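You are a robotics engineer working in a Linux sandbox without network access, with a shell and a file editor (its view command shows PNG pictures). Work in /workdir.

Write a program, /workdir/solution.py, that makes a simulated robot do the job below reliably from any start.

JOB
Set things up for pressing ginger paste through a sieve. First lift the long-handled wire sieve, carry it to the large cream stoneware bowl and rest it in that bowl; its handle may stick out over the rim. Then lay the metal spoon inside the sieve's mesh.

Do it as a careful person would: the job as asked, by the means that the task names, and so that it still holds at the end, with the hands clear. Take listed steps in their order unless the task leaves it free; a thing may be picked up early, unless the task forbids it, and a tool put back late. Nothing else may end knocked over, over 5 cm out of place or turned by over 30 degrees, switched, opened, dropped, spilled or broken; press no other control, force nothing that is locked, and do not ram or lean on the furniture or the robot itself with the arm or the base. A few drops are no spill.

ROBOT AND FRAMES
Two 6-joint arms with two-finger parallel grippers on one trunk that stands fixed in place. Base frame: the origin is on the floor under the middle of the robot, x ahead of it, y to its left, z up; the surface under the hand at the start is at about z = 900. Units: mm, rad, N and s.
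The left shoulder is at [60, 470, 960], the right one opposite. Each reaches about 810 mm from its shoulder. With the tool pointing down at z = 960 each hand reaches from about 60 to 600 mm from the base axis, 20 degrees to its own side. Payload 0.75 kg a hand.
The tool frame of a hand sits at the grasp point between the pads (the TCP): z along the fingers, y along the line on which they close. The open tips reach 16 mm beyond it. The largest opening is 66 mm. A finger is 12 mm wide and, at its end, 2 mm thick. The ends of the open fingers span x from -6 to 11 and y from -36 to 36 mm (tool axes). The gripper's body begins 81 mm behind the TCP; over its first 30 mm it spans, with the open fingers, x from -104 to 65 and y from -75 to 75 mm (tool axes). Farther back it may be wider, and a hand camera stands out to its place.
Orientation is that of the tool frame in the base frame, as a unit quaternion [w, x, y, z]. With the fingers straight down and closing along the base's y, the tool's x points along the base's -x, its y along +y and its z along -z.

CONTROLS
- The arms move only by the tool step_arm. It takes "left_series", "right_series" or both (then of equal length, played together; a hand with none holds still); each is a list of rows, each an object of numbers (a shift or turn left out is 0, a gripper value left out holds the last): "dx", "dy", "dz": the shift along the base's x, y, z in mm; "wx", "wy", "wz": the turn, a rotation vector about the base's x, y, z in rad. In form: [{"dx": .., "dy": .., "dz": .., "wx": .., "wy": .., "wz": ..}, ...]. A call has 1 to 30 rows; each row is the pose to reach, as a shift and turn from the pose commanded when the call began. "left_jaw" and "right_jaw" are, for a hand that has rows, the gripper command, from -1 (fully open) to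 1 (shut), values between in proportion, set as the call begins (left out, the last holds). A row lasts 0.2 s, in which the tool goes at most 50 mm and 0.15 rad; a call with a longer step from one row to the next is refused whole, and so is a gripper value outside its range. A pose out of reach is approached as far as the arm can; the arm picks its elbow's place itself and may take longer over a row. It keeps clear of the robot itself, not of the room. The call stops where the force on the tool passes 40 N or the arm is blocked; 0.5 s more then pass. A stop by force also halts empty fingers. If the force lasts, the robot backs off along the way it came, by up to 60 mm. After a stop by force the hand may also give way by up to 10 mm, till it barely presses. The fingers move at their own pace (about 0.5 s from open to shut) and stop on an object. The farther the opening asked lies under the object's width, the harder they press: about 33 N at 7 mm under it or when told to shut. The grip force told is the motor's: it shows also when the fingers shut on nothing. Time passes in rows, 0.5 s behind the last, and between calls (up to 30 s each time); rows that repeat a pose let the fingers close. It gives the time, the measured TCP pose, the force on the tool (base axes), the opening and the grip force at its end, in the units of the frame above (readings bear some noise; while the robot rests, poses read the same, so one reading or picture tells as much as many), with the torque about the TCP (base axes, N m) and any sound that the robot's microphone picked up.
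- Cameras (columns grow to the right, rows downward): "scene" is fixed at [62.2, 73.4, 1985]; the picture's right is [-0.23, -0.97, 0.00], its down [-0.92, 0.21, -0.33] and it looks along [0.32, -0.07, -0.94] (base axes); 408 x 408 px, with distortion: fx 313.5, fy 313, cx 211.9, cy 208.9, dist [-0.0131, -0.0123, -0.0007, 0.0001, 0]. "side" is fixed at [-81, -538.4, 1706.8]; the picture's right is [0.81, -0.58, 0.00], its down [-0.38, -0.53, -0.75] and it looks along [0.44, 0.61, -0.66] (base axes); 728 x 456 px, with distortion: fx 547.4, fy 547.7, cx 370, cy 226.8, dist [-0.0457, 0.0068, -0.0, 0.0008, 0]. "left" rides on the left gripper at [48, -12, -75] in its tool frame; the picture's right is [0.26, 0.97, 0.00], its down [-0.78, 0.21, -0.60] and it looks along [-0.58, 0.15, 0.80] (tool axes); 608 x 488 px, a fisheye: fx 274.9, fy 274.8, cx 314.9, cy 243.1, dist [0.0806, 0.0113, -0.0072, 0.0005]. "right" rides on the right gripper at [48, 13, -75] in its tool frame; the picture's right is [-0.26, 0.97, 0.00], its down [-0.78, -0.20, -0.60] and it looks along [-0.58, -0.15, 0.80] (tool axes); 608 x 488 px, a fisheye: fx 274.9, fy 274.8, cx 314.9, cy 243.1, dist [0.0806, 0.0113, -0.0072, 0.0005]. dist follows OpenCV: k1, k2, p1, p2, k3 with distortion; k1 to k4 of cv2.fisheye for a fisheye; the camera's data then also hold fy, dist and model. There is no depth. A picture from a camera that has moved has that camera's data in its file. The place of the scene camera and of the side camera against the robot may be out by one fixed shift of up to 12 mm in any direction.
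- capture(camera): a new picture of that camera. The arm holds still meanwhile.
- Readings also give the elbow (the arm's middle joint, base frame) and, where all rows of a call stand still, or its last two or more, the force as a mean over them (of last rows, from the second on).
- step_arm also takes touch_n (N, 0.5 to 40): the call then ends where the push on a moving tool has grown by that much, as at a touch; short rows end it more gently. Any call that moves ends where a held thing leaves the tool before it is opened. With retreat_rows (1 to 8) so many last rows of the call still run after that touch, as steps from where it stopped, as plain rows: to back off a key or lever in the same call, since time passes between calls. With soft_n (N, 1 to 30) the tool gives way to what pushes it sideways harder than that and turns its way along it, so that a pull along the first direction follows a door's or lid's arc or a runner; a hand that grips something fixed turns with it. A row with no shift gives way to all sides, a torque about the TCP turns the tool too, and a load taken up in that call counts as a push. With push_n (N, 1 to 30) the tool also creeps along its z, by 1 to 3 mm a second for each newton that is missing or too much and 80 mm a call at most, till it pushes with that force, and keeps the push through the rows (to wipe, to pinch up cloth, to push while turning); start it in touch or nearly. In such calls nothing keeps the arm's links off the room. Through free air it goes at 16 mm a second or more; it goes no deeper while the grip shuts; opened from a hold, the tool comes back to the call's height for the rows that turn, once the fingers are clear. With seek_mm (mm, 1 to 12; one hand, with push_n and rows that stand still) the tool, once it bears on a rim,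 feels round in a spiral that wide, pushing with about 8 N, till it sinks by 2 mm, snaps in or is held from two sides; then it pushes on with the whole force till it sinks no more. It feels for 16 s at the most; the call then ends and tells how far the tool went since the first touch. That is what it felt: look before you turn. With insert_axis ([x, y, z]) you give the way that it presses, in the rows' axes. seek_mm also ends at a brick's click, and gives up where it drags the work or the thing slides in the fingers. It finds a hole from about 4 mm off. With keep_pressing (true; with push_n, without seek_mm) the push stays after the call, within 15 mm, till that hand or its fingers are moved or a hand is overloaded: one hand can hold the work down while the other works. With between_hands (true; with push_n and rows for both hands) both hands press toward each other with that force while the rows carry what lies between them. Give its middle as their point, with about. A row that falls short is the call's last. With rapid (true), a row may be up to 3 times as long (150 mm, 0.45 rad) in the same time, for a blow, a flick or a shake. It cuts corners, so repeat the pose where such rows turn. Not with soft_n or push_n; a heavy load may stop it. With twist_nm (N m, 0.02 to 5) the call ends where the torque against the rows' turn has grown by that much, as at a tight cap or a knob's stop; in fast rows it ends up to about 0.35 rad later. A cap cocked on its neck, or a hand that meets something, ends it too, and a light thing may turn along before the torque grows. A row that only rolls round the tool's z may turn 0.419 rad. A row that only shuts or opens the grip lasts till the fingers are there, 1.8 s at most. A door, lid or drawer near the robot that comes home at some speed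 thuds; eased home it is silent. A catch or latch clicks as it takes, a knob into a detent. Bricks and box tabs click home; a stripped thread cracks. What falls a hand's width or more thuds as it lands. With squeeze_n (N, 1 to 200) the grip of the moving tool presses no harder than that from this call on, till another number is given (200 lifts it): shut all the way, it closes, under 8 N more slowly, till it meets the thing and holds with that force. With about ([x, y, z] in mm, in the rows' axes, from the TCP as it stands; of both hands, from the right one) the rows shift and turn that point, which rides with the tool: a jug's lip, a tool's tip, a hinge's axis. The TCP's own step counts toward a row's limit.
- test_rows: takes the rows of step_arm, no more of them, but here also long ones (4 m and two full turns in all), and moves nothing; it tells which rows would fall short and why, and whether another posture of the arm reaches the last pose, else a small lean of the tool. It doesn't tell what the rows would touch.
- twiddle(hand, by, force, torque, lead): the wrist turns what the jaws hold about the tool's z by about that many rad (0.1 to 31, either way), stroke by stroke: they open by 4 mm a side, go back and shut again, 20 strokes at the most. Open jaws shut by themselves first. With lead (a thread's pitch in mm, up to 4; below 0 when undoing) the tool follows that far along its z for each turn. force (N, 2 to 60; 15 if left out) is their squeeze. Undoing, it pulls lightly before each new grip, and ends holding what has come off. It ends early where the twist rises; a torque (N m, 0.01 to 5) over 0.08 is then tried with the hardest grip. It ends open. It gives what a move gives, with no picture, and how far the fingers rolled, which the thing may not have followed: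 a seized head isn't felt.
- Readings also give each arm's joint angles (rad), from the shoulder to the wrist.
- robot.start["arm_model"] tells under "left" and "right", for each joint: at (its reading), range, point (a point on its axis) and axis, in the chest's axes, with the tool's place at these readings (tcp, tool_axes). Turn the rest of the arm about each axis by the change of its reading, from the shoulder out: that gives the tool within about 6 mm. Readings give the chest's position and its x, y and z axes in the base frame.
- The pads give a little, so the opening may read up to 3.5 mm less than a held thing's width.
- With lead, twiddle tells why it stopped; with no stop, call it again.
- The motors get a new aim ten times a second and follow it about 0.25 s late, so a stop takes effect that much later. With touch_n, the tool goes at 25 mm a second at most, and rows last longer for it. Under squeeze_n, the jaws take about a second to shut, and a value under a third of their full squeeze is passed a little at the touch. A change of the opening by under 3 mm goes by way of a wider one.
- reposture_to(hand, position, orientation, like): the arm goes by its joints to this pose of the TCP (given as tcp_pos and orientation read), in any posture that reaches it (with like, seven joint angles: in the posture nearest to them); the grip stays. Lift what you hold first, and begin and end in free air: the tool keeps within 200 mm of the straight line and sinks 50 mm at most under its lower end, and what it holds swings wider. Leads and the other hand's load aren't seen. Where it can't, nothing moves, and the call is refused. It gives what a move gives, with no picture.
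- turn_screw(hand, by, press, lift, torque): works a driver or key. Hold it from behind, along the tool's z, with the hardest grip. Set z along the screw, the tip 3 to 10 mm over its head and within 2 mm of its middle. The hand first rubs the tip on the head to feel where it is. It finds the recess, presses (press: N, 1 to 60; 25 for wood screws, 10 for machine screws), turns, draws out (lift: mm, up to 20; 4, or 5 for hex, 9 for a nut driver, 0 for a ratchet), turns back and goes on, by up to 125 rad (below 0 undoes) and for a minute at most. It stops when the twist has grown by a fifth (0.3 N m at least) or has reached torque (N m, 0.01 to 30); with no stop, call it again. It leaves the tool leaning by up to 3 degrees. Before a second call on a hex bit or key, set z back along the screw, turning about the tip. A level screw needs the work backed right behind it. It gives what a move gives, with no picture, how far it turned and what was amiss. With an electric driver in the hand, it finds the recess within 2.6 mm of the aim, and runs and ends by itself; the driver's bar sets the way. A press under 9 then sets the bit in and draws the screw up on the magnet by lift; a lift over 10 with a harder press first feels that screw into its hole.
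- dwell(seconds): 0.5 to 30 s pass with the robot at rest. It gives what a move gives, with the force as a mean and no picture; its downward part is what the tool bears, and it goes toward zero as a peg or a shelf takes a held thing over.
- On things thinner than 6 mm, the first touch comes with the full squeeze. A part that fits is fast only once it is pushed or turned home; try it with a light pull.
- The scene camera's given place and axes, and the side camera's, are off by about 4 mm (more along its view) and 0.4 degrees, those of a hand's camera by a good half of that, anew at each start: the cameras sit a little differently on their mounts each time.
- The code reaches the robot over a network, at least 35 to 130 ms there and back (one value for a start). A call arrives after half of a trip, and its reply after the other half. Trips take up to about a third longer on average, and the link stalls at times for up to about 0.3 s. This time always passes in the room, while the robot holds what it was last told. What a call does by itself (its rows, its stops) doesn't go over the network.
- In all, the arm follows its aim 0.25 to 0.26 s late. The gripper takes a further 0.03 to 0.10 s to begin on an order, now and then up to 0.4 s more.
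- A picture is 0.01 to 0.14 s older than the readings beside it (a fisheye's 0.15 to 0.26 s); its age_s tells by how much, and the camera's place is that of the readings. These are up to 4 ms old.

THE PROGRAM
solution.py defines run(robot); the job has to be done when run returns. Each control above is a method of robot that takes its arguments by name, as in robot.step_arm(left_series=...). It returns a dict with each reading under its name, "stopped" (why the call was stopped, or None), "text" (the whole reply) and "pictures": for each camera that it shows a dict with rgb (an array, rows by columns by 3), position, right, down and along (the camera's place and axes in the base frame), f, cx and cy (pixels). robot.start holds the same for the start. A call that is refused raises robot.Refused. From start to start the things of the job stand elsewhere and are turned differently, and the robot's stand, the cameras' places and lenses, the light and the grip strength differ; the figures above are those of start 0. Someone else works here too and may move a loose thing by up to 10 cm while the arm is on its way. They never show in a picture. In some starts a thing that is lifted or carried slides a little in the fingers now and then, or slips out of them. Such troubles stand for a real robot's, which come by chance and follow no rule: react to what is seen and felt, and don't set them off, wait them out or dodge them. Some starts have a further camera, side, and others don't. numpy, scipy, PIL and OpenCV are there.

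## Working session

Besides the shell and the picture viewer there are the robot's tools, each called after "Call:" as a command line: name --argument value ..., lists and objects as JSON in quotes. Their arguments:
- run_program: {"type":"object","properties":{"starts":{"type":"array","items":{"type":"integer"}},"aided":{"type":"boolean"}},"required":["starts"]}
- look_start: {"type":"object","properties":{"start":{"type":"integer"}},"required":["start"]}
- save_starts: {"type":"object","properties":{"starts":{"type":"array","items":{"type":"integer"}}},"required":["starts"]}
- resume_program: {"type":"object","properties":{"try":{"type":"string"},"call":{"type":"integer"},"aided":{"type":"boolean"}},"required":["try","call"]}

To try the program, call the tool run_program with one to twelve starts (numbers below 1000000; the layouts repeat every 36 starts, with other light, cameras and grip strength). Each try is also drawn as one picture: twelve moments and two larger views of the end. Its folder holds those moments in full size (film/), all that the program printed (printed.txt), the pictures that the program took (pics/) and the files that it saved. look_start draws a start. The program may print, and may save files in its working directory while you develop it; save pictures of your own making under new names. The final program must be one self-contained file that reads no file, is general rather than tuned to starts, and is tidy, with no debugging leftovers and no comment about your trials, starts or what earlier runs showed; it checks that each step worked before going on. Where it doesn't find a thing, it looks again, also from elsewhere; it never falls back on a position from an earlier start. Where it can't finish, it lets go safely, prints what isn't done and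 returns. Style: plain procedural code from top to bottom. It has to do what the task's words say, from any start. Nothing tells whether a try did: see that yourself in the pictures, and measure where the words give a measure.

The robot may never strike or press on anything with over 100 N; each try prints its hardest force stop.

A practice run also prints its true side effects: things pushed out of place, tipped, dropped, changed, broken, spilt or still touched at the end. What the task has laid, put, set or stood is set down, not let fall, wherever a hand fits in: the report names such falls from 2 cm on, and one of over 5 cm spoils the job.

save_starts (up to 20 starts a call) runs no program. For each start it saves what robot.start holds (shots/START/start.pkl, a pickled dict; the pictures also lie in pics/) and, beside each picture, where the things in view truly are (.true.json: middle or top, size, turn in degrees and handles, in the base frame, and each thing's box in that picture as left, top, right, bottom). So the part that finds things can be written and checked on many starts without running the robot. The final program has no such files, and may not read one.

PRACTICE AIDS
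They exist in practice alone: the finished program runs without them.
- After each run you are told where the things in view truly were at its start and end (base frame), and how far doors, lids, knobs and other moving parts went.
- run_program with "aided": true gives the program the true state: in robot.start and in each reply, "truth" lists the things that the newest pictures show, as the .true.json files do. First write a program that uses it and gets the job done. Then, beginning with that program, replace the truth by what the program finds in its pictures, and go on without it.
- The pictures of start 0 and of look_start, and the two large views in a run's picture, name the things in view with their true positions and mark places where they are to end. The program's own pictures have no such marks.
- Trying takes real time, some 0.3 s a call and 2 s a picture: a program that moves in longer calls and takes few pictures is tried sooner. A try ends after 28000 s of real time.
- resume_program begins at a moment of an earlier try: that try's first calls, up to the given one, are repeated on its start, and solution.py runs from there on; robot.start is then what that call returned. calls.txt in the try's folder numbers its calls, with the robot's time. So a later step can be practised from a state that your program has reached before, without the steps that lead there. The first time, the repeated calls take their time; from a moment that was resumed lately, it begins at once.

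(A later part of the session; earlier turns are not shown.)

```bash
cd /workdir; ls; wc -l src/*; cat src/0_head.py src/2_plan.py
```

```text
build.sh
dev.py
dl.py
e_tmp.py
ed.py
ends.py
film.py
fit1.py
fits.py
fits2.py
lg.sh
lib0.py
mkjobs.py
mkprobe.sh
p1.py
p10.py
p11.py
p12.py
p2.py
p3.py
p4.py
p5.py
p6.py
p7.py
p8.py
p9.py
pics
runs
sets.py
sheet.py
shots
solution.py
src
start0
summary.txt
t_a.py
t_arm.py
t_b.py
t_bowl.py
t_bowl2.py
t_bowl3.py
t_c.py
t_close.py
t_col.py
t_drag.py
t_drag2.py
t_elev.py
t_find.py
t_flip.py
t_fv.py
t_hard.py
t_in.py
t_l2.py
t_lay.py
t_m.py
t_m2.py
t_mesh.py
t_mesh2.py
t_moved.py
t_plan.py
t_plan2.py
t_plan3.py
t_plan4.py
t_rect.py
t_replay.py
t_room.py
t_scene.py
t_shape.py
t_sight.py
t_sight2.py
t_spoon.py
t_spoonshape.py
t_tmp.py
t_track.py
t_v1.py
t_v2.py
t_v3.py
t_v4.py
t_x.py
v
vision.py
   74 src/0_head.py
  146 src/1_vision.py
  179 src/1b_find.py
  321 src/2_plan.py
  110 src/3_move.py
  373 src/4_act.py
  111 src/debug.py
   41 src/probe1.py
   43 src/probe2.py
    8 src/probe3.py
   27 src/probe_lib.py
 1433 total
"""Rest the wire sieve in the stoneware bowl, then lay the spoon in its mesh.

A pose is [x, y, z, yaw, pitch, roll] in mm and degrees; a positive pitch lifts the +x end.
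The frame of a hand sits at the TCP, with z back along the fingers and its camera on the -x side.
"""
from collections import Counter

import cv2
import numpy as np
from scipy.spatial import cKDTree
from scipy.spatial.transform import Rotation as Rot

COUNTER = 900.0
HANDS = ("right", "left")
SHOULDER = {"right": np.array([60.0, -470.0, 960.0]), "left": np.array([60.0, 470.0, 960.0])}
UPPER_ARM, FOREARM, WRIST = 305.9, 299.9, 199.7
# From shoulder to wrist; beyond the easy stretch, joint friction can pass for a push.
EASY_STRETCH, STRETCH = 572.0, 586.0
PARK = {"right": np.array([300, -470, 1260, 25, 28, 0.0]), "left": np.array([300, 470, 1260, -35, 28, 0.0])}
EYE = np.array([-48, 0, 75, 0, 0, 0.0])
TARGET = {"sieve": "bowl", "spoon": "sieve"}
TOOL_DOWN = Rot.from_quat([0, 1, 0, 0])
RNG = np.random.default_rng(0)


# Poses and shapes

def turns(poses):
    return Rot.from_euler("ZYX", np.asarray(poses, float)[..., 3:] * [1, -1, 1], degrees=True)


def posed(place, turn):
    return np.concatenate([place, turn.as_euler("ZYX", degrees=True) * [1, -1, 1]], -1)


def chain(outer, inner):
    """The pose inner, given in the frame outer, in the frame that outer is given in."""
    outer, inner = np.asarray(outer, float), np.asarray(inner, float)
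    return posed(outer[..., :3] + turns(outer).apply(inner[..., :3]), turns(outer) * turns(inner))


def invert(pose):
    back = turns(pose).inv()
    return posed(-back.apply(np.asarray(pose, float)[..., :3]), back)


def placed(poses, points):
    """Points of a shape at each of the poses."""
    return points[:, :3] @ turns(poses).as_matrix().swapaxes(-1, -2) + np.asarray(poses)[..., None, :3]


def wrap(degrees):
    return (degrees + 180) % 360 - 180


def apart(a, b):
    return np.linalg.norm(np.asarray(a)[..., :2] - np.asarray(b)[..., :2], axis=-1)


def raised(pose, mm):
    return pose + np.array([0, 0, mm, 0, 0, 0])


def grid(*ranges):
    return np.stack(np.meshgrid(*ranges, indexing="ij"), -1).reshape(-1, len(ranges)).astype(float)


def ring(rx, ry=None, x=0.0, z=0.0, count=72):
    a = np.linspace(0, 2 * np.pi, count + 1)
    return np.c_[x + rx * np.cos(a), (ry or rx) * np.sin(a), np.full(count + 1, z)]


def balls(points, radius):
    return np.c_[points, np.full(len(points), radius)]


# Planning

BOWL_WALL = np.vstack([ring(r, z=z) for r, z in ((128, 0), (121, 0), (121, -25), (113, -50), (101, -75), (83, -100))])
HAND_BODY = np.r_[balls(grid([0], [-50, -25, 0, 25, 50], [103]), 29), balls(grid([-12, 12], [-30, 30], [62]), 17),
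                  balls(grid([0], [-24, 24], [32]), 13), balls(grid([-55], [-12, 12], [82]), 13),
                  balls([(-38, 0, 102)], 14), balls(grid([52, 80], [0], [108]), 28),
                  balls(grid([5], [0], [135, 157, 179, 200]), 26)]
ARM_RADII = np.array([22, 22, 22, 22, 22, 22, 24, 34, 42, 42, 38, 34, 34, 34])  # from the wrist toward the shoulder
LEANING = 45.0  # angle of the hand to the sieve at which the end of the handle bears on the hand
HANDLE_ASIDE = {"right": 180, "left": 125}  # yaw of a handle laid by that hand at which the left arm can reach past it
TIPPED = np.array([0, 0, 7, 0, -14.7, 0])  # from the sieve standing on its mesh to its handle lying on the counter
FINGERTIPS = balls(grid([0], [-22, 22], [-9, 8]), 7)
SIEVE_FRAME = np.r_[ring(88, count=36), grid(np.arange(100, 239, 11.5), [-11, 11], [0]), grid([-104], [-12, 12], [0])]
SIEVE_SOLID = np.r_[balls(SIEVE_FRAME[::2], 4), balls(np.r_[ring(45, z=-35, count=8), [(0, 0, -50)]], 30)]
HEAD = np.array([63, 0, 6, 0, 0, 0.0])
SPOON_SOLID = np.r_[balls(grid(np.arange(-90, 31, 20), [0], [7]), 6), balls(grid([50, 76], [0], [10]), 18)]


def arm_joints(hand, poses):
    """Wrist, elbow, the wrist's distance from the shoulder, and its bend and twist in degrees."""
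    _, across, back = turns(poses).as_matrix().transpose(2, 0, 1)
    wrist = poses[:, :3] + WRIST * back
    span = np.linalg.norm(wrist - SHOULDER[hand], axis=1, keepdims=True)
    out = (wrist - SHOULDER[hand]) / span
    up = ([0, 0, 1] - out * out[:, 2:]) / np.sqrt(1 - out[:, 2:] ** 2)
    along = np.minimum((span ** 2 + UPPER_ARM ** 2 - FOREARM ** 2) / (2 * span), UPPER_ARM)
    elbow = SHOULDER[hand] + along * out + np.sqrt(UPPER_ARM ** 2 - along ** 2) * up
    hinge = np.cross(back, wrist - elbow)
    bend = np.arctan2(np.linalg.norm(hinge, axis=1), ((elbow - wrist) * back).sum(1))
    twist = np.arctan2((np.cross(hinge, across) * back).sum(1), (hinge * across).sum(1))
    return wrist, elbow, span[:, 0], np.degrees(bend), np.degrees(twist)


def bearing(hand, poses):
    return np.degrees(np.arctan2(poses[..., 1] - SHOULDER[hand][1], poses[..., 0] - SHOULDER[hand][0]))


def reachable(hand, poses):
    _, _, span, bend, twist = arm_joints(hand, poses)
    twist = np.maximum(np.abs(twist), np.abs(wrap(poses[:, 3] - bearing(hand, poses))))
    return (span < STRETCH + 1) & (span > 280) & (bend > 17) & (bend < 121) & (twist < 160)


def overreach(hand, poses, stretch):
    """The level shift by which each wrist lies beyond that stretch of the arm."""
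    wrist = arm_joints(hand, poses)[0] - SHOULDER[hand]
    allowed = np.sqrt(np.maximum(stretch ** 2 - wrist[:, 2:] ** 2, 1))
    return wrist * [1, 1, 0] * np.maximum(1 - allowed / np.linalg.norm(wrist[:, :2], axis=1, keepdims=True), 0)


def drawn_in(hand, poses, stretch=STRETCH):
    """The poses, leant and then moved toward the shoulder where the arm is too short for them."""
    lean = np.cross(overreach(hand, poses, stretch), [0, 0, 1]) / WRIST
    lean /= np.maximum(np.linalg.norm(lean, axis=1, keepdims=True) / 0.2, 1)
    poses = posed(poses[:, :3], Rot.from_rotvec(lean) * turns(poses))
    return posed(poses[:, :3] - overreach(hand, poses, stretch), turns(poses))


def gap(tree, centres, radii):
    return (np.minimum(tree.query(centres, distance_upper_bound=80)[0], 80) - radii).min(-1)


def clearance(hand, poses, tree):
    """The least room in mm round hand and arm at each pose; far below zero if out of reach."""
    room = np.full(len(poses), -200.0)
    ok = reachable(hand, poses)
    if ok.any():
        wrist, elbow = arm_joints(hand, poses[ok])[:2]
        arm = np.concatenate([np.linspace(wrist, elbow, 11, axis=1)[:, 1:],
                              np.linspace(elbow, SHOULDER[hand], 8, axis=1)[:, 1:5]], 1)
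        body = placed(poses[ok], HAND_BODY)
        room[ok] = np.minimum(gap(tree, body, HAND_BODY[:, 3]), gap(tree, arm, ARM_RADII))
    return room


def crowding(room):
    return np.exp(np.minimum((15 - room) / 7, 20))


def between(hand, start, goal, count):
    """Poses from start to goal, swinging round the shoulder."""
    ends = np.array([start, goal], float)
    angle = bearing(hand, ends)
    polar = np.c_[angle, apart(ends, SHOULDER[hand]), ends[:, 2], wrap(ends[:, 3] - angle), ends[:, 4:]]
    a, r, z, twist, pitch, roll = np.linspace(*polar, count + 1)[1:].T
    x, y = SHOULDER[hand][0] + r * np.cos(np.radians(a)), SHOULDER[hand][1] + r * np.sin(np.radians(a))
    return drawn_in(hand, np.c_[x, y, z, a + twist, pitch, roll])


def headroom(hand, poses, tree, load):
    """Like clearance, but with the fingertips and with what they hold."""
    parts = FINGERTIPS if load is None else np.r_[FINGERTIPS, load]
    return np.minimum(clearance(hand, poses, tree), gap(tree, placed(poses, parts), parts[:, 3]))


def lookout(hand, goal, middle, tree, marks=None):
    """A roomy pose near the goal in which the camera points at the middle of a thing, with nothing hiding the marks."""
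    turn, pitch, share, back = grid(np.arange(-40, 41, 20), np.arange(-6, 49, 6), [0.3, 0.6, 0.9], [90, 120, 150, 180]).T
    aims = np.c_[goal[:3] + share[:, None] * (middle[:3] - goal[:3]), goal[3] + turn, pitch, 0 * turn]
    ideal = chain(aims, back[:, None] * [0, 0, 1, 0, 0, 0])
    poses = drawn_in(hand, ideal)
    cost = (turn / 30) ** 2 + ((pitch - min(goal[4], 30)) / 20) ** 2 + np.abs(back - 120) / np.where(back < 120, 10, 60)
    cost += ((1 - share) * apart(goal, middle) / 70) ** 2 + (apart(poses, ideal) / 15) ** 2
    cost += 12 * (turns(poses) * turns(ideal).inv()).magnitude() + crowding(headroom(hand, poses, tree, None) - 8)
    if marks is not None:
        sight_lines = np.linspace(chain(poses, EYE)[:, None, :3], marks, 20, axis=1).reshape(len(poses), -1, 3)
        cost += crowding(gap(tree, sight_lines, 18))
    return poses[cost.argmin()]


def overlooks(job, tree):
    """Two hands and poses, turned well apart, from which to look squarely into the sieve."""
    yaw, pitch, back = grid(np.arange(-120, 121, 15), np.arange(-12, 49, 6), [130, 160]).T
    aims = np.c_[np.tile(job["sieve"][:3], (len(yaw), 1)), yaw, pitch, 0 * yaw]
    poses = chain(aims, back[:, None] * [-0.2, 0, 1, 0, 0, 0])
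    eye = chain(invert(job["sieve"]), chain(poses, EYE))
    slant = apart(eye, [0, 0]) / eye[:, 2]
    cost = [crowding(headroom(hand, poses, tree, None) - 15) + stance_cost(hand, poses, tree, ()) for hand in HANDS]
    cost, found = np.array(cost) + (slant / 0.3) ** 2, []
    for _ in range(2):
        hand, best = np.unravel_index(cost.argmin(), cost.shape)
        found.append((HANDS[hand], poses[best]))
        cost[:, np.abs(yaw - yaw[best]) < 70] = np.inf
    return found


def threshold(hand, goal, tree):
    """The roomiest pose a few centimetres short of the goal."""
    poses = np.array([raised(chain(goal, [0, 0, back, 0, 0, 0]), up) for back, up in ((55, 0), (40, 15), (20, 30), (0, 45))])
    poses = drawn_in(hand, poses)
    return poses[np.minimum(clearance(hand, poses, tree), 15).argmax()]


def route(hand, start, goal, tree, load=None):
    """Corners of the roomiest way up, across and down, and the least room along it."""
    best = None
    for height in np.arange(goal[2], max(goal[2], 1190) + 1, 20):
        tops = np.array([raised(start, max(height - start[2], 0)), raised(goal, height - goal[2])])
        corners = [start, *drawn_in(hand, tops, EASY_STRETCH), *drawn_in(hand, goal[None])]
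        poses = np.vstack([between(hand, a, b, n) for a, b, n in zip(corners, corners[1:], (6, 30, 6))])
        room = headroom(hand, poses, tree, load)
        cost = crowding(room - 10).sum() + height / 15
        if best is None or cost < best[0]:
            best = cost, corners[1:], room.min()
    return best[1:]


def stance_cost(hand, poses, tree, rises=(35, 70, 110, 150)):
    """Low where the hand has room, also on its way down and up, and the arm some reach and twist to spare."""
    _, _, span, _, twist = arm_joints(hand, poses)
    room = clearance(hand, poses, tree)
    for rise in rises:
        roomy = room > 0
        if roomy.any():
            above = drawn_in(hand, raised(poses[roomy], rise), STRETCH if rise < 50 else EASY_STRETCH)
            room[roomy] = np.minimum(room[roomy], clearance(hand, above, tree))
    return crowding(room - 5) + 40 * (room < 3) + crowding(STRETCH - span + 8) / 2 + (twist / 140) ** 6


def grips_of(name):
    """Poses of a hand in the frame of the lying thing, and how much each is disliked."""
    if name == "sieve":
        handle = grid([116], [0], [-7], [180], np.arange(-5, 38, 3), [0])
        side, way, pitch = grid(np.r_[-140:-39:20, 40:141:20], [-1, 1], [-15, 0, 15, 30]).T
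        rim = np.c_[82 * np.cos(np.radians(side)), 82 * np.sin(np.radians(side)), 0 * side - 14, side + 90 * way, 0 * side]
        rim = chain(np.c_[rim, 18 * way], pitch[:, None] * [0, 0, 0, 0, 1, 0])
        return np.r_[handle, rim], np.r_[0.5 + ((handle[:, 4] - 22) / 22) ** 2, (pitch / 40) ** 2]
    grips = grid([-70, -50, -30, -12, 0, 10, 20], [0], [16], [0, 180], np.r_[-8:33:8, 36:53:4], [0])
    return grips, np.minimum(((grips[:, 0] - 8) / 22) ** 2, 2 + np.abs(grips[:, 0]) / 40) + ((grips[:, 4] - 15) / 40) ** 2


def by_handle(name, grips):
    return (name == "sieve") & (grips[..., 0] > 100)


def pinching(name, grips):
    return (name == "spoon") & (np.abs(wrap(grips[..., 5])) > 25)


def carried(name, grips, width=22):
    """The grips as they are once the thing hangs in the hand: the spoon lines up, the sieve's handle leans on the hand.

    The fingers converge toward their tips, so their opening tells how deep that handle lies between them.
    """
    grips = np.array(grips, float)
    if name == "spoon" and not pinching(name, grips).any():
        grips[..., 3], grips[..., 5] = 180 * np.round(grips[..., 3] / 180), 0
    grips[by_handle(name, grips)] = [108, 0, -11, 180, 43.5, 0] + (min(width, 23) - 22) * np.array([0, 0, 5.5, 0, 3, 0])
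    return grips


def rests_of(job, name, grip):
    """Poses in which the thing, carried in that grip, lies at its goal, and how much each is disliked."""
    if name == "sieve":
        yaw, pitch = grid(np.arange(-180, 180, 5), np.arange(13, 38, 3)).T
        rests = chain(np.c_[np.tile(job["bowl"][:3], (len(yaw), 1)), yaw, 0 * yaw, 0 * yaw], [16, 0, -27, 0, 0, 0])
        rests[:, 4] = pitch
        drop = job["bowl"][2] + 15 - chain(rests, grip)[:, 2]  # what the mesh has yet to go when the fingers meet the rim
        return rests, (drop / 14) ** 2 + 1000 * (drop > 40)
    side, slope, roll = grid(np.arange(-180, 180, 10), [12, 20, 28], [-36, -18, 0, 18, 36]).T
    rests = spoon_across(job["sieve"], side, slope, 0)  # far round from the handle the rim is low, and the stem slides out
    rests[:, 5] = roll
    room = gap(cKDTree(placed(job["bowl"], BOWL_WALL)), placed(rests, SPOON_SOLID), SPOON_SOLID[:, 3])
    return rests, ((slope - 25) / 14) ** 2 + (side / 115) ** 4 + (roll / 28) ** 2 + crowding(room + 16)


def on_counter(name, x, y, yaw):
    z, pitch = (80, -6.3) if name == "sieve" else (0, 0)
    return np.stack(np.broadcast_arrays(x, y, COUNTER + z, yaw, pitch, 0), -1).astype(float)


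def surroundings(job, *names):
    """A search tree of the clutter, the bowl and the named things."""
    shapes = {"sieve": SIEVE_FRAME, "spoon": SPOON_SOLID}
    parts = [placed(job[name], shapes[name]) for name in names if job[name] is not None]
    return cKDTree(np.vstack([job["clutter"], placed(job["bowl"], BOWL_WALL), *parts]))


def obstacles(job, name):
    return surroundings(job, "sieve") if name == "spoon" else surroundings(job)


def pair_costs(hand, things, grips, tree):
    """The stance cost of each grip (columns) on each pose of a thing (rows)."""
    poses = chain(np.repeat(things, len(grips), 0), np.tile(grips, (len(things), 1)))
    return stance_cost(hand, poses, tree).reshape(len(things), len(grips))


def spare_places(job, name, count):
    """Random clear poses on the counter, among the places where the things first stood."""
    x, y = (RNG.dirichlet([0.6] * len(job["ground"]), count) @ job["ground"]).T
    places = on_counter(name, x, y, RNG.uniform(-180, 180, count))
    solid = SIEVE_SOLID if name == "sieve" else SPOON_SOLID
    points = placed(places, solid)
    clear = gap(surroundings(job, "spoon" if name == "sieve" else "sieve"), points, solid[:, 3]) > 22
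    return places[clear & ((name == "sieve") | (points[..., 0].min(1) > job["ground"][:, 0].min() - 40))]


def plan_pinch(job, hand, tree):
    """Cost and grip for a spoon too far off to straddle: the hand lies on its side, short of the spoon's head."""
    head = chain(job["spoon"], HEAD)
    turn, pitch, spin, short = grid(range(-20, 21, 5), range(36, 55, 2), [-90, 90], range(25, 56, 5)).T
    ahead, zero = bearing(hand, head), 0 * turn
    lower_tips = chain([*head[:2], COUNTER + 2, ahead, 0, 0], np.c_[-short, zero, zero, turn, pitch, zero])
    poses = chain(lower_tips, np.c_[zero + 11, zero, zero + 16, spin, zero, zero])
    cost = stance_cost(hand, poses, tree) + (pitch / 54) ** 8 + short / 8 + (turn / 20) ** 2
    over_stem = abs(wrap(head[3] - ahead)) < 35
    return cost.min() + 1000 * over_stem, chain(invert(job["spoon"]), poses[cost.argmin()])


def load_of(name, grip):
    """The held thing as balls in the hand's frame; the sieve may hang a little lower than it should."""
    solid, sags = (SIEVE_SOLID, (0, 9)) if name == "sieve" else (SPOON_SOLID, (0,))
    poses = [invert(carried(name, grip) + [0, 0, 0, 0, sag, 0]) for sag in sags]
    return np.vstack([np.c_[placed(pose, solid), solid[:, 3]] for pose in poses])


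def set_down_pose(name, grip, place):
    """The pose of the hand as it lets go of the thing at that place; the sieve tips over unless its handle is kept up."""
    if name == "sieve":
        place = np.r_[place[:2], COUNTER + 80, place[3], 1, 0]
    return chain(place, np.r_[grip[:3], carried(name, grip)[3], grip[4:]])


def passage_cost(job, name, hand, grip, place, tree):
    """Low if there is a roomy way for the held thing from where it lies to the place."""
    height = 90 if by_handle(name, grip) else 35
    start, end = raised(chain(job[name], grip), height), raised(set_down_pose(name, grip, place), height)
    return crowding(route(hand, start, end, tree, load_of(name, grip))[1] + 6)


def plan_move(job, name):
    """The best way on: cost, hand, its pose on the lying thing, and where to regrip (None: straight to the goal)."""
    tree = obstacles(job, name)
    grips, dislike = grips_of(name)
    rests, rest_cost = rests_of(job, name, carried(name, grips[0]))
    skews = grid([0], [0], [0], np.arange(-40, 41, 10), [0], [-14, 0, 14]) if name == "spoon" else np.zeros((1, 6))
    tried = grips[:, None] + skews
    final = by_handle(name, grips) if name == "sieve" else grips[:, 0] > -25  # by rim or tail, a thing is only shifted
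    hemmed_in = (name == "sieve") * crowding(gap(cKDTree(job["clutter"]), placed(job["sieve"], SIEVE_FRAME), 0))
    pick, picked, finish, options = {}, {}, {}, []
    for hand in HANDS:
        cost = pair_costs(hand, job[name][None], tried.reshape(-1, 6), tree).reshape(len(grips), -1)
        cost += (skews[:, 3] / 24) ** 2 + (skews[:, 5] / 16) ** 2
        pick[hand] = cost.min(1) + dislike + job["setbacks"][hand, name] * (1.5 + RNG.random(len(grips)))
        picked[hand] = tried[np.arange(len(grips)), cost.argmin(1)]
        finish[hand] = np.full(len(grips), np.inf)
        finish[hand][final] = (pair_costs(hand, rests, carried(name, grips[final]), tree) + rest_cost[:, None]).min(0)
        total = pick[hand] + finish[hand] + hemmed_in
        options.append((total.min(), hand, picked[hand][total.argmin()], None))
    places = spare_places(job, name, 6000)[:1200]
    if min(option[0] for option in options) > 5 and len(places):
        onward = np.full(len(places), np.inf)
        for hand in HANDS:
            good = np.argsort(finish[hand] + dislike)[:40]
            cost = pair_costs(hand, places, grips[good], tree) + (finish[hand] + dislike)[good]
            onward = np.minimum(onward, cost.min(1))
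        onward += (name == "sieve") * (wrap(places[:, 3] - job[name][3]) / 120) ** 2
        places, onward = places[np.argsort(onward)[:300]], np.sort(onward)[:300]
        for hand in HANDS:
            good = np.argsort(pick[hand])[:50]
            cost, taken, lined_up = pick[hand][good], picked[hand][good], grips[good]
            if name == "spoon":
                cost[-1], taken[-1] = plan_pinch(job, hand, tree)
                cost[-1], lined_up[-1] = cost[-1] + 2 + 2 * job["setbacks"][hand, name], taken[-1]
            total = pair_costs(hand, places, lined_up, tree) + cost + onward[:, None] + 2.5
            for best in np.argsort(total.min(1))[:20]:
                grip, place = taken[total[best].argmin()], places[best]
                options.append((total[best].min() + passage_cost(job, name, hand, grip, place, tree), hand, grip, place))
    return min(options, key=lambda option: option[0])


def plan_rest(job, name, hand, grip):
    """The cost and the pose of the best way to lay the held thing at its goal."""
    rests, rest_cost = rests_of(job, name, grip)
    cost = stance_cost(hand, chain(rests, grip), obstacles(job, name)) + rest_cost
    if name == "sieve":
        cost += (wrap(rests[:, 3] - HANDLE_ASIDE[hand]) / 25) ** 2
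    return cost.min(), rests[cost.argmin()]
```

```bash
cd /workdir; cat src/3_move.py src/4_act.py
```

```text
# Moving

def hand_pose(job, hand):
    w, x, y, z = job["reading"][hand + "_orientation"]
    return posed(job["reading"][hand + "_tcp_pos"], Rot.from_quat([x, y, z, w]) * TOOL_DOWN)


def opening(job, hand):
    return job["reading"][hand + "_grip_width"]


def play(job, hand, poses, **options):
    """One call that takes the hand through the poses; False if it was stopped."""
    start = hand_pose(job, hand)
    shifts = np.c_[poses[:, :3] - start[:3], (turns(poses) * turns(start).inv()).as_rotvec()]
    rows = [dict(zip(("dx", "dy", "dz", "wx", "wy", "wz"), row.tolist())) for row in shifts]
    try:
        job["reading"] = job["robot"].step_arm(**{hand + "_series": rows}, **options)
    except job["robot"].Refused:
        return False
    return not job["reading"]["stopped"]


def glide(job, hand, goal, step=30, **options):
    """Move to the goal at about step mm a row; a stop ends it, unless it came from friction in a stretched arm."""
    for _ in range(4):
        start = hand_pose(job, hand)
        trace = np.vstack([start, between(hand, start, goal, 20)])
        length = np.linalg.norm(np.diff(trace[:, :3], axis=0), axis=1).max()
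        angle = (turns(trace[1:]) * turns(trace[:-1]).inv()).magnitude().max()
        count = int(20 * max(length, 300 * angle) / step) + 1
        poses = between(hand, start, goal, count)[:29]
        if play(job, hand, np.vstack([poses, poses[-1]]), **options):
            if count <= 29:
                return True
        else:
            here = hand_pose(job, hand)
            if arm_joints(hand, here[None])[2][0] < EASY_STRETCH - 5 or np.linalg.norm(here[:3] - start[:3]) < 8:
                break
    return False


def slide(job, hand, goal, **options):
    """Shift the hand a short way, straight and without turning it."""
    start = hand_pose(job, hand)
    shares = np.minimum(np.arange(1, 10) / 7, 1)[:, None]
    return play(job, hand, start + shares * (goal - start) * [1, 1, 1, 0, 0, 0], **options)


def settle(job, hand, goal, step=15, within=2.5):
    """Move to the goal and take up what the soft joints leave over."""
    for _ in range(3):
        if not glide(job, hand, goal, step):
            return False
        if np.linalg.norm(hand_pose(job, hand)[:3] - drawn_in(hand, goal[None])[0, :3]) < within:
            break
    return True


def set_jaws(job, hand, width, squeeze=200, rows=5):
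    poses = np.tile(hand_pose(job, hand), (rows, 1))
    return play(job, hand, poses, squeeze_n=squeeze, **{hand + "_jaw": 1 - width / 33})


def travel(job, hand, goal, tree, load=None):
    """Go to the goal over whatever stands in the way; an empty hand doesn't set out where there is no room."""
    corners, room = route(hand, hand_pose(job, hand), goal, tree, load)
    if room < 0 and load is None:
        return False
    for corner in corners[:2]:
        if np.linalg.norm(corner[:3] - hand_pose(job, hand)[:3]) > 8 and not glide(job, hand, corner):
            return False
    return settle(job, hand, goal, 20)


def bear_down(job, hand, **options):
    """Let the hand creep down for a moment, or keep it lightly on what it has met."""
    return play(job, hand, np.tile(hand_pose(job, hand), (7, 1)), push_n=3, insert_axis=[0, 0, -1], **options)


def sink(job, hand, lowest):
    """Let the hand creep down till it bears on something or has come to the lowest height."""
    while hand_pose(job, hand)[2] > lowest:
        top = hand_pose(job, hand)[2]
        if not bear_down(job, hand):
            return False
        if top - hand_pose(job, hand)[2] < 2:
            break
    return True


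def touch_down(job, hand, goal, height, beyond=30):
    """Lower the hand from that height over the goal till it bears on something or is that far beyond the goal."""
    return settle(job, hand, raised(goal, height), 12) and sink(job, hand, goal[2] - beyond)


def lift(job, hand, mm):
    goal = drawn_in(hand, raised(hand_pose(job, hand), mm)[None], STRETCH if mm < 50 else EASY_STRETCH)[0]
    return settle(job, hand, goal, 12, within=12)


def park(job, hand):
    """Raise the empty hand and take it aside, out of the cameras' sight lines."""
    if np.linalg.norm(hand_pose(job, hand)[:3] - PARK[hand][:3]) > 40:
        x, y, z, yaw, pitch, roll = hand_pose(job, hand)
        top = np.array([[x, y, max(z, 1180), yaw, min(pitch, 35), roll]])
        settle(job, hand, drawn_in(hand, top, EASY_STRETCH)[0], 15, within=20)
        glide(job, hand, PARK[hand], 40, **{hand + "_jaw": -1})


# Looking

def picture(job, name):
    view = dict(job["robot"].capture(camera=name)["pictures"][name], weight=1.0)
    mask = np.pad(np.ones(np.subtract(view["rgb"].shape[:2], 2), np.uint8), 1)
    if name in HANDS:
        mask &= past_fingers(view, hand_pose(job, name), opening(job, name))
    return dict(view, field=feature_field(view["rgb"], mask))


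def room_views(job):
    return [picture(job, name) for name in job["robot"].start["pictures"] if name not in HANDS]


def seek(job, finder, views, least):
    """The pose that the finder gives; where the views don't show the thing, the hands look from elsewhere."""
    pose, score = finder(views)
    for y, pitch in ((250, 20), (100, 35)):
        for hand, side in zip(HANDS, (-1, 1)):
            if score < least:
                glide(job, hand, np.array([350, side * y, 1200, -40 * side, pitch, 0.0]))
                pose, score = finder([picture(job, hand)])
                park(job, hand)
    return pose if score >= least else None


def as_glimpsed(job, name, pose):
    """The pose from the room's cameras, turned the way that a hand has just seen the thing at that place."""
    seen = job["glimpse"].pop(name, None)
    if pose is not None and seen is not None and apart(pose, seen) < 50:
        pose[3] = seen[3]
    return pose


def beside(views, job, *names):
    """The views with the named things blanked out."""
    outlines = {"bowl": [np.r_[ring(136), ring(80, z=-125)]],
                "sieve": [np.r_[ring(94), ring(50, z=-70)], grid([-112, 244], [-18, 18], [0])]}
    for name in names:
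        for outline in outlines[name]:
            views = without(views, placed(job[name], outline))
    return views


def survey(job):
    """Park the hands and find bowl, sieve and clutter; gives the room's views with these blanked, or None."""
    for hand in HANDS:
        park(job, hand)
    fixed = room_views(job)
    job["bowl"] = seek(job, find_bowl, fixed, 0.55)
    if job["bowl"] is None:
        return None
    inside = find_sieve_in_bowl(fixed, job["bowl"])
    sieve = seek(job, lambda views: max(inside, find_sieve(beside(views, job, "bowl")), key=lambda fit: fit[1]), fixed, 0.32)
    job["sieve"] = as_glimpsed(job, "sieve", sieve)
    if job["sieve"] is None:
        return None
    if job["ground"] is None:
        job["ground"] = np.array([job["bowl"], *chain(job["sieve"], grid([-60, 150], *[[0]] * 5))])[:, :2]
    marks = np.r_[shifted(BOWL_RIM, job["bowl"]), shifted(SIEVE_WIRE, job["sieve"])]
    views = beside(fixed + [aligned(picture(job, hand), marks) for hand in HANDS], job, "bowl", "sieve")
    job["clutter"] = np.zeros((0, 3))
    for name in CLUTTER:
        pose, score = find_clutter(views, name, job["ground"][:3])
        if score > 0.3:
            solid = placed(pose, CLUTTER[name][2])
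            job["clutter"], views = np.r_[job["clutter"], solid], without(views, solid)
    return views[:len(fixed)]


def sight(job, hand, name, swing, anchor=(0, 0)):
    """Where the hand's camera sees the thing, near where it is thought to be; None if it isn't there.

    The pose fits best at the anchor, a point of the thing; its yaw may differ by swing degrees from what was thought.
    """
    view, pose = picture(job, hand), job[name]
    lying = name == "sieve" and not in_bowl(job)
    if name == "bowl":
        guesses = [(bowl_outline(view["position"] - pose[:3]), pose, 6)]
    elif name == "spoon":
        ways = [chain(pose, [0, 0, 0, turn, 0, 0]) for turn in ((0, 180) if swing else (0,))]
        guesses = [(spoon_outline(placed(invert(way), view["position"][None])[0]), way, 2) for way in ways]
    elif lying:
        guesses = [(SIEVE, on_counter(name, *pose[[0, 1, 3]]) + tip, 5) for tip in (0, TIPPED)]
    else:
        guesses = [(SIEVE, pose, 6)]
    nods = (-4, 0, 4) if name == "sieve" and swing > 12 else (0,)
    seen, score = max((find_near(view, *guess, swing, nods) for guess in guesses), key=lambda fit: fit[1])
    turned = swing and abs(wrap(seen[3] - pose[3])) > 20
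    job["glimpse"] = {name: seen} if turned and score > (0.33 if name == "spoon" else 0.25) else {}
    if turned or score < 0.2:
        return None
    if lying:
        tipped = seen[4] + pose[4] < -30
        pose = on_counter(name, 0, 0, seen[3]) + TIPPED * tipped + [0, 0, 0, 0, 0, np.clip(seen[5], -5, 5)]
    elif name == "sieve":
        pose = np.r_[pose[:3], seen[3], pose[4:]]
    at = [*anchor, 0, 0, 0, 0]
    return pose + (chain(seen, at) - chain(pose, at)) * [1, 1, 0, 0, 0, 0]


def first_swing(job, name):
    """The swing for a first look; after setbacks, the room's cameras may have taken an edge for the sieve's handle."""
    return {"bowl": 0, "spoon": 32, "sieve": 180 if sum(job["setbacks"].values()) % 3 else 16}[name]


def locate_spoon(job, views):
    """The spoon on the counter; a weak likeness doesn't count where a hand has twice looked for it in vain."""
    def finder(views):
        pose, score = find_spoon(views, job["ground"][:3])
        vain = [place for place in job["mirages"] if (apart(job["mirages"], place) < 30).sum() > 1]
        if score > 0.33 or not vain:
            return pose, score
        for place in vain:
            views = without(views, placed(place, ring(100, 30)))
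        return find_spoon(views, job["ground"][:3])
    return as_glimpsed(job, "spoon", seek(job, finder, views, 0.2))


def spoon_in_mesh(job):
    """Look into the sieve from above, and if the spoon doesn't show, from another side."""
    tree = surroundings(job, "sieve")
    for hand, pose in overlooks(job, tree):
        travel(job, hand, pose, tree)
        view = picture(job, hand)
        park(job, hand)
        sieve, score = find_near(view, SIEVE, job["sieve"], 6, 16)
        if score > 0.2 and find_spoon_in_sieve(view, sieve)[1] > 0.3:
            return True
    return False


def in_bowl(job):
    return apart(job["sieve"], job["bowl"]) < 45


def shift_all(job, name, seen):
    """Bring the places from the room's cameras into line with where a hand sees one of the things."""
    shift = (seen - job[name]) * [1, 1, 0, 0, 0, 0]
    for key in ("bowl", "sieve", "spoon", "via"):
        if job[key] is not None:
            job[key] = job[key] + shift
    job["clutter"], job[name] = job["clutter"] + shift[:3], seen


def bowl_marks(job):
    return [find_bowl([view]) for view in room_views(job)]


def follow_bowl(job, name):
    """Shift the goal of the named thing as far as the room's cameras have seen the bowl move; True if it has."""
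    marks = bowl_marks(job)
    score, old, new = max(((min(a[1], b[1]), a[0], b[0]) for a, b in zip(job["marks"], marks)), key=lambda mark: mark[0])
    if score < 0.45 or apart(old, new) < 16:
        return False
    job["marks"] = marks
    for key in ("bowl", "sieve") if name == "spoon" else ("bowl",):
        job[key] = job[key] + (new - old) * [1, 1, 0, 0, 0, 0]
    return True


# Handling

def holds(job, hand):
    """A spoon gripped on its edge is too thin to show in the opening, but empty fingers don't reach their full force."""
    width, force = opening(job, hand), job["reading"][hand + "_grasp_force"]
    job["full force"] = max(job["full force"], force)
    return width < 42 and (width > 0.8 or force > 0.85 * job["full force"])


def inspect_goal(job, hand, name, grip):
    """Look at where the thing is to go with the hand still empty; gives the pose seen, or None."""
    target, tree = TARGET[name], surroundings(job, "sieve")
    goal = chain(plan_rest(job, name, hand, carried(name, grip))[1], carried(name, grip))
    if not travel(job, hand, lookout(hand, goal, job[target], tree), tree):
        return None
    job["marks"] = bowl_marks(job)
    seen = sight(job, hand, target, first_swing(job, target))
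    if seen is None or apart(seen, job[target]) > 45:
        return None
    shift_all(job, target, seen)
    return seen


def approach(job, hand, name, grip):
    """Bring the hand close to the thing, correcting its place on the way; False if it isn't found there."""
    tree = surroundings(job, "sieve")
    middle = chain(job[name], [50 if name == "sieve" else 20, 0, 0, 0, 0, 0])
    marks = placed(job[name], SPOON_SOLID[[1, 4, 7]]) if name == "spoon" else None
    upright = chain(grip, [0, 0, 0, 90 * np.sign(grip[5]) * pinching(name, grip), 0, 0])
    if not travel(job, hand, lookout(hand, chain(job[name], upright), middle, tree, marks), tree):
        return False
    seen = sight(job, hand, name, first_swing(job, name), grip[:2])
    if seen is None or apart(seen, job[name]) > 45:
        job["mirages"] += [job[name]] if name == "spoon" else []
        return False
    shift_all(job, name, seen)
    set_jaws(job, hand, 54 if name == "sieve" else 20 if pinching(name, grip) else 42, rows=2)
    for _ in range(2):
        tree = obstacles(job, name)
        if not travel(job, hand, threshold(hand, chain(job[name], grip), tree), tree):
            return False
        seen = sight(job, hand, name, 12 if by_handle(name, grip) else 0, grip[:2])
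        change = np.inf if seen is None else apart(chain(seen, grip), chain(job[name], grip))
        if change > 32:
            return False
        shift_all(job, name, seen)
        if change < 10:
            break
    return True


def hanging(pose):
    """How far the hand must rise from this pose for the sieve to lean on it, with the mesh still on the counter."""
    return COUNTER + 75 + 117 * np.sin(np.radians(LEANING - pose[4])) - pose[2]


def grip_handle(job, hand, grip):
    """Raise the handle in a light grip, so that it turns till its end bears on the hand, and only then grip hard.

    A handle that lies too shallow slips out; with one too deep, the fingertips meet the bowl before the sieve does.
    """
    goal = chain(job["sieve"], grip)
    rise = hanging(goal) + 6
    for narrowest, widest in ((21.1, 23), (20.7, 23.1), (16, 23.5)):
        if not settle(job, hand, goal, 10):
            break
        set_jaws(job, hand, 0, squeeze=12)
        goal = np.r_[hand_pose(job, hand)[:3], goal[3:]]
        deeper = np.clip(6 * (opening(job, hand) - 22.1), -7, 8) if opening(job, hand) > 16 else 8
        if narrowest < opening(job, hand) < widest:
            settle(job, hand, raised(goal, rise), 10)
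            set_jaws(job, hand, 0)
            if 16 < opening(job, hand) < 24:
                return True
            set_jaws(job, hand, 0, squeeze=5)
            settle(job, hand, goal, 8)
        set_jaws(job, hand, 54)
        goal = chain(goal, [0, 0, -deeper, 0, 0, 0])
    return False


def grip_spoon(job, hand, grip):
    """Shut the fingers in two stages, with their tips kept on the counter."""
    start, pinch = chain(job["spoon"], grip), pinching("spoon", grip)
    if not touch_down(job, hand, start, 12):
        return False
    for _ in range(2 * pinch):  # the lower finger slides under the rim of the head, at the full stretch of the arm
        under = np.r_[chain(job["spoon"], HEAD)[:2], hand_pose(job, hand)[2:]]
        slide(job, hand, under, push_n=2, insert_axis=[0, 0, -1])
    shut = all(bear_down(job, hand, **{hand + "_jaw": 1 - width / 33}) for width in (10 if pinch else 16, 0))
    if pinch:
        slide(job, hand, raised(start, 20))
    return shut


def pick_up(job, hand, name, grip):
    """Shut the hand on the thing and lift it a little; True if it is held."""
    if name == "spoon":
        shut = grip_spoon(job, hand, grip)
    elif by_handle(name, grip):
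        shut = grip_handle(job, hand, grip)
    else:
        shut = settle(job, hand, chain(job["sieve"], grip), 10) and set_jaws(job, hand, 0) and opening(job, hand) < 12
    if not (shut and holds(job, hand)):
        return False
    lift(job, hand, 35)
    return holds(job, hand)


def carry(job, hand, name, grip, goal):
    return travel(job, hand, goal, obstacles(job, name), load_of(name, grip)) and holds(job, hand)


def let_go(job, hand, name, grip):
    """Ease the grip so that the thing settles, then open and draw the hand off."""
    set_jaws(job, hand, 0, squeeze=2)
    set_jaws(job, hand, 46 if name == "sieve" else min(opening(job, hand) + 22, 66))
    if pinching(name, grip):
        slide(job, hand, chain(hand_pose(job, hand), [0, 0, 25, 0, 0, 0]))
    lift(job, hand, 70)


def set_aside(job, hand, name, grip, place):
    """Set the held thing down on the counter."""
    goal = set_down_pose(name, grip, place)
    height = hanging(goal) if by_handle(name, grip) else 0
    for _ in range(2):
        if holds(job, hand) and not carry(job, hand, name, grip, raised(goal, height + 28)):
            lift(job, hand, 30)
        else:
            break
    if holds(job, hand) and by_handle(name, grip):
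        settle(job, hand, raised(goal, height - 12), 10)
        set_jaws(job, hand, 0, squeeze=5)
        settle(job, hand, goal, 8)
    elif holds(job, hand):
        touch_down(job, hand, goal, 14)
    let_go(job, hand, name, grip)


def lay_in(job, hand, name, grip):
    """Carry the held thing over its goal and lower it in; False if it didn't get there."""
    for _ in range(4):
        felt = carried(name, grip, opening(job, hand))
        cost, rest = plan_rest(job, name, hand, felt)
        goal = chain(rest, felt)
        if cost > 150 or not carry(job, hand, name, grip, raised(goal, 135 if name == "sieve" else 75)):
            return False
        slid = abs(carried(name, grip, opening(job, hand))[2] - felt[2]) > 3
        if follow_bowl(job, name) or slid:
            continue
        if name == "spoon":  # hanging head down, it touches early and has to turn in an eased grip
            return (touch_down(job, hand, goal, 40, -6) and set_jaws(job, hand, 0, squeeze=4)
                    and sink(job, hand, goal[2] + 8))
        return (settle(job, hand, raised(goal, 20), 12) and set_jaws(job, hand, 0, squeeze=9)
                and touch_down(job, hand, goal, 20))
    return False


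def move(job, name):
    """One go at the thing: to its goal, or to a place where it can be gripped better."""
    cost, hand, grip, job["via"] = plan_move(job, name)
    if cost > 100:
        return
    aim = inspect_goal(job, hand, name, grip) if job["via"] is None else job[TARGET[name]]
    if aim is None or not approach(job, hand, name, grip):
        job["setbacks"][hand, name] += 1
        return
    home, held = job[name], pick_up(job, hand, name, grip)
    if held and job["via"] is not None:
        set_aside(job, hand, name, grip, job["via"])
        job["setbacks"].clear()
        return
    if held:
        job["carried"] = name
        shift_all(job, TARGET[name], aim)
    if held and lay_in(job, hand, name, grip):
        let_go(job, hand, name, grip)
    else:
        job["setbacks"][hand, name] += 1
        set_aside(job, hand, name, grip, home)


def run(robot):
    job = {"robot": robot, "reading": robot.start, "ground": None, "via": None, "carried": None,
           "full force": 0.0, "mirages": [], "glimpse": {}, "setbacks": Counter()}
    trouble = "it did not work out in twenty goes"
    for _ in range(20):
        views = survey(job)
        if views is None:
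            trouble = "the bowl or the sieve is nowhere to be seen"
            break
        if in_bowl(job):
            if job["carried"] == "spoon" and spoon_in_mesh(job):
                print("Done: the sieve rests in the bowl and the spoon lies in its mesh.")
                return
            job["spoon"] = locate_spoon(job, views)
            if job["spoon"] is None:
                trouble = "the spoon is nowhere to be seen"
                break
        else:
            pose, score = find_spoon(views, job["ground"][:3])
            job["spoon"] = pose if score > 0.2 else None
        if job["spoon"] is not None:
            job["ground"] = np.r_[job["ground"], job["spoon"][None, :2]][:4]
        move(job, "spoon" if in_bowl(job) else "sieve")
    for hand in HANDS:
        park(job, hand)
    placed_sieve = views is not None and in_bowl(job)
    print("Not done:", "the spoon is not in the sieve;" if placed_sieve else "sieve and spoon are not in place;", trouble)
```

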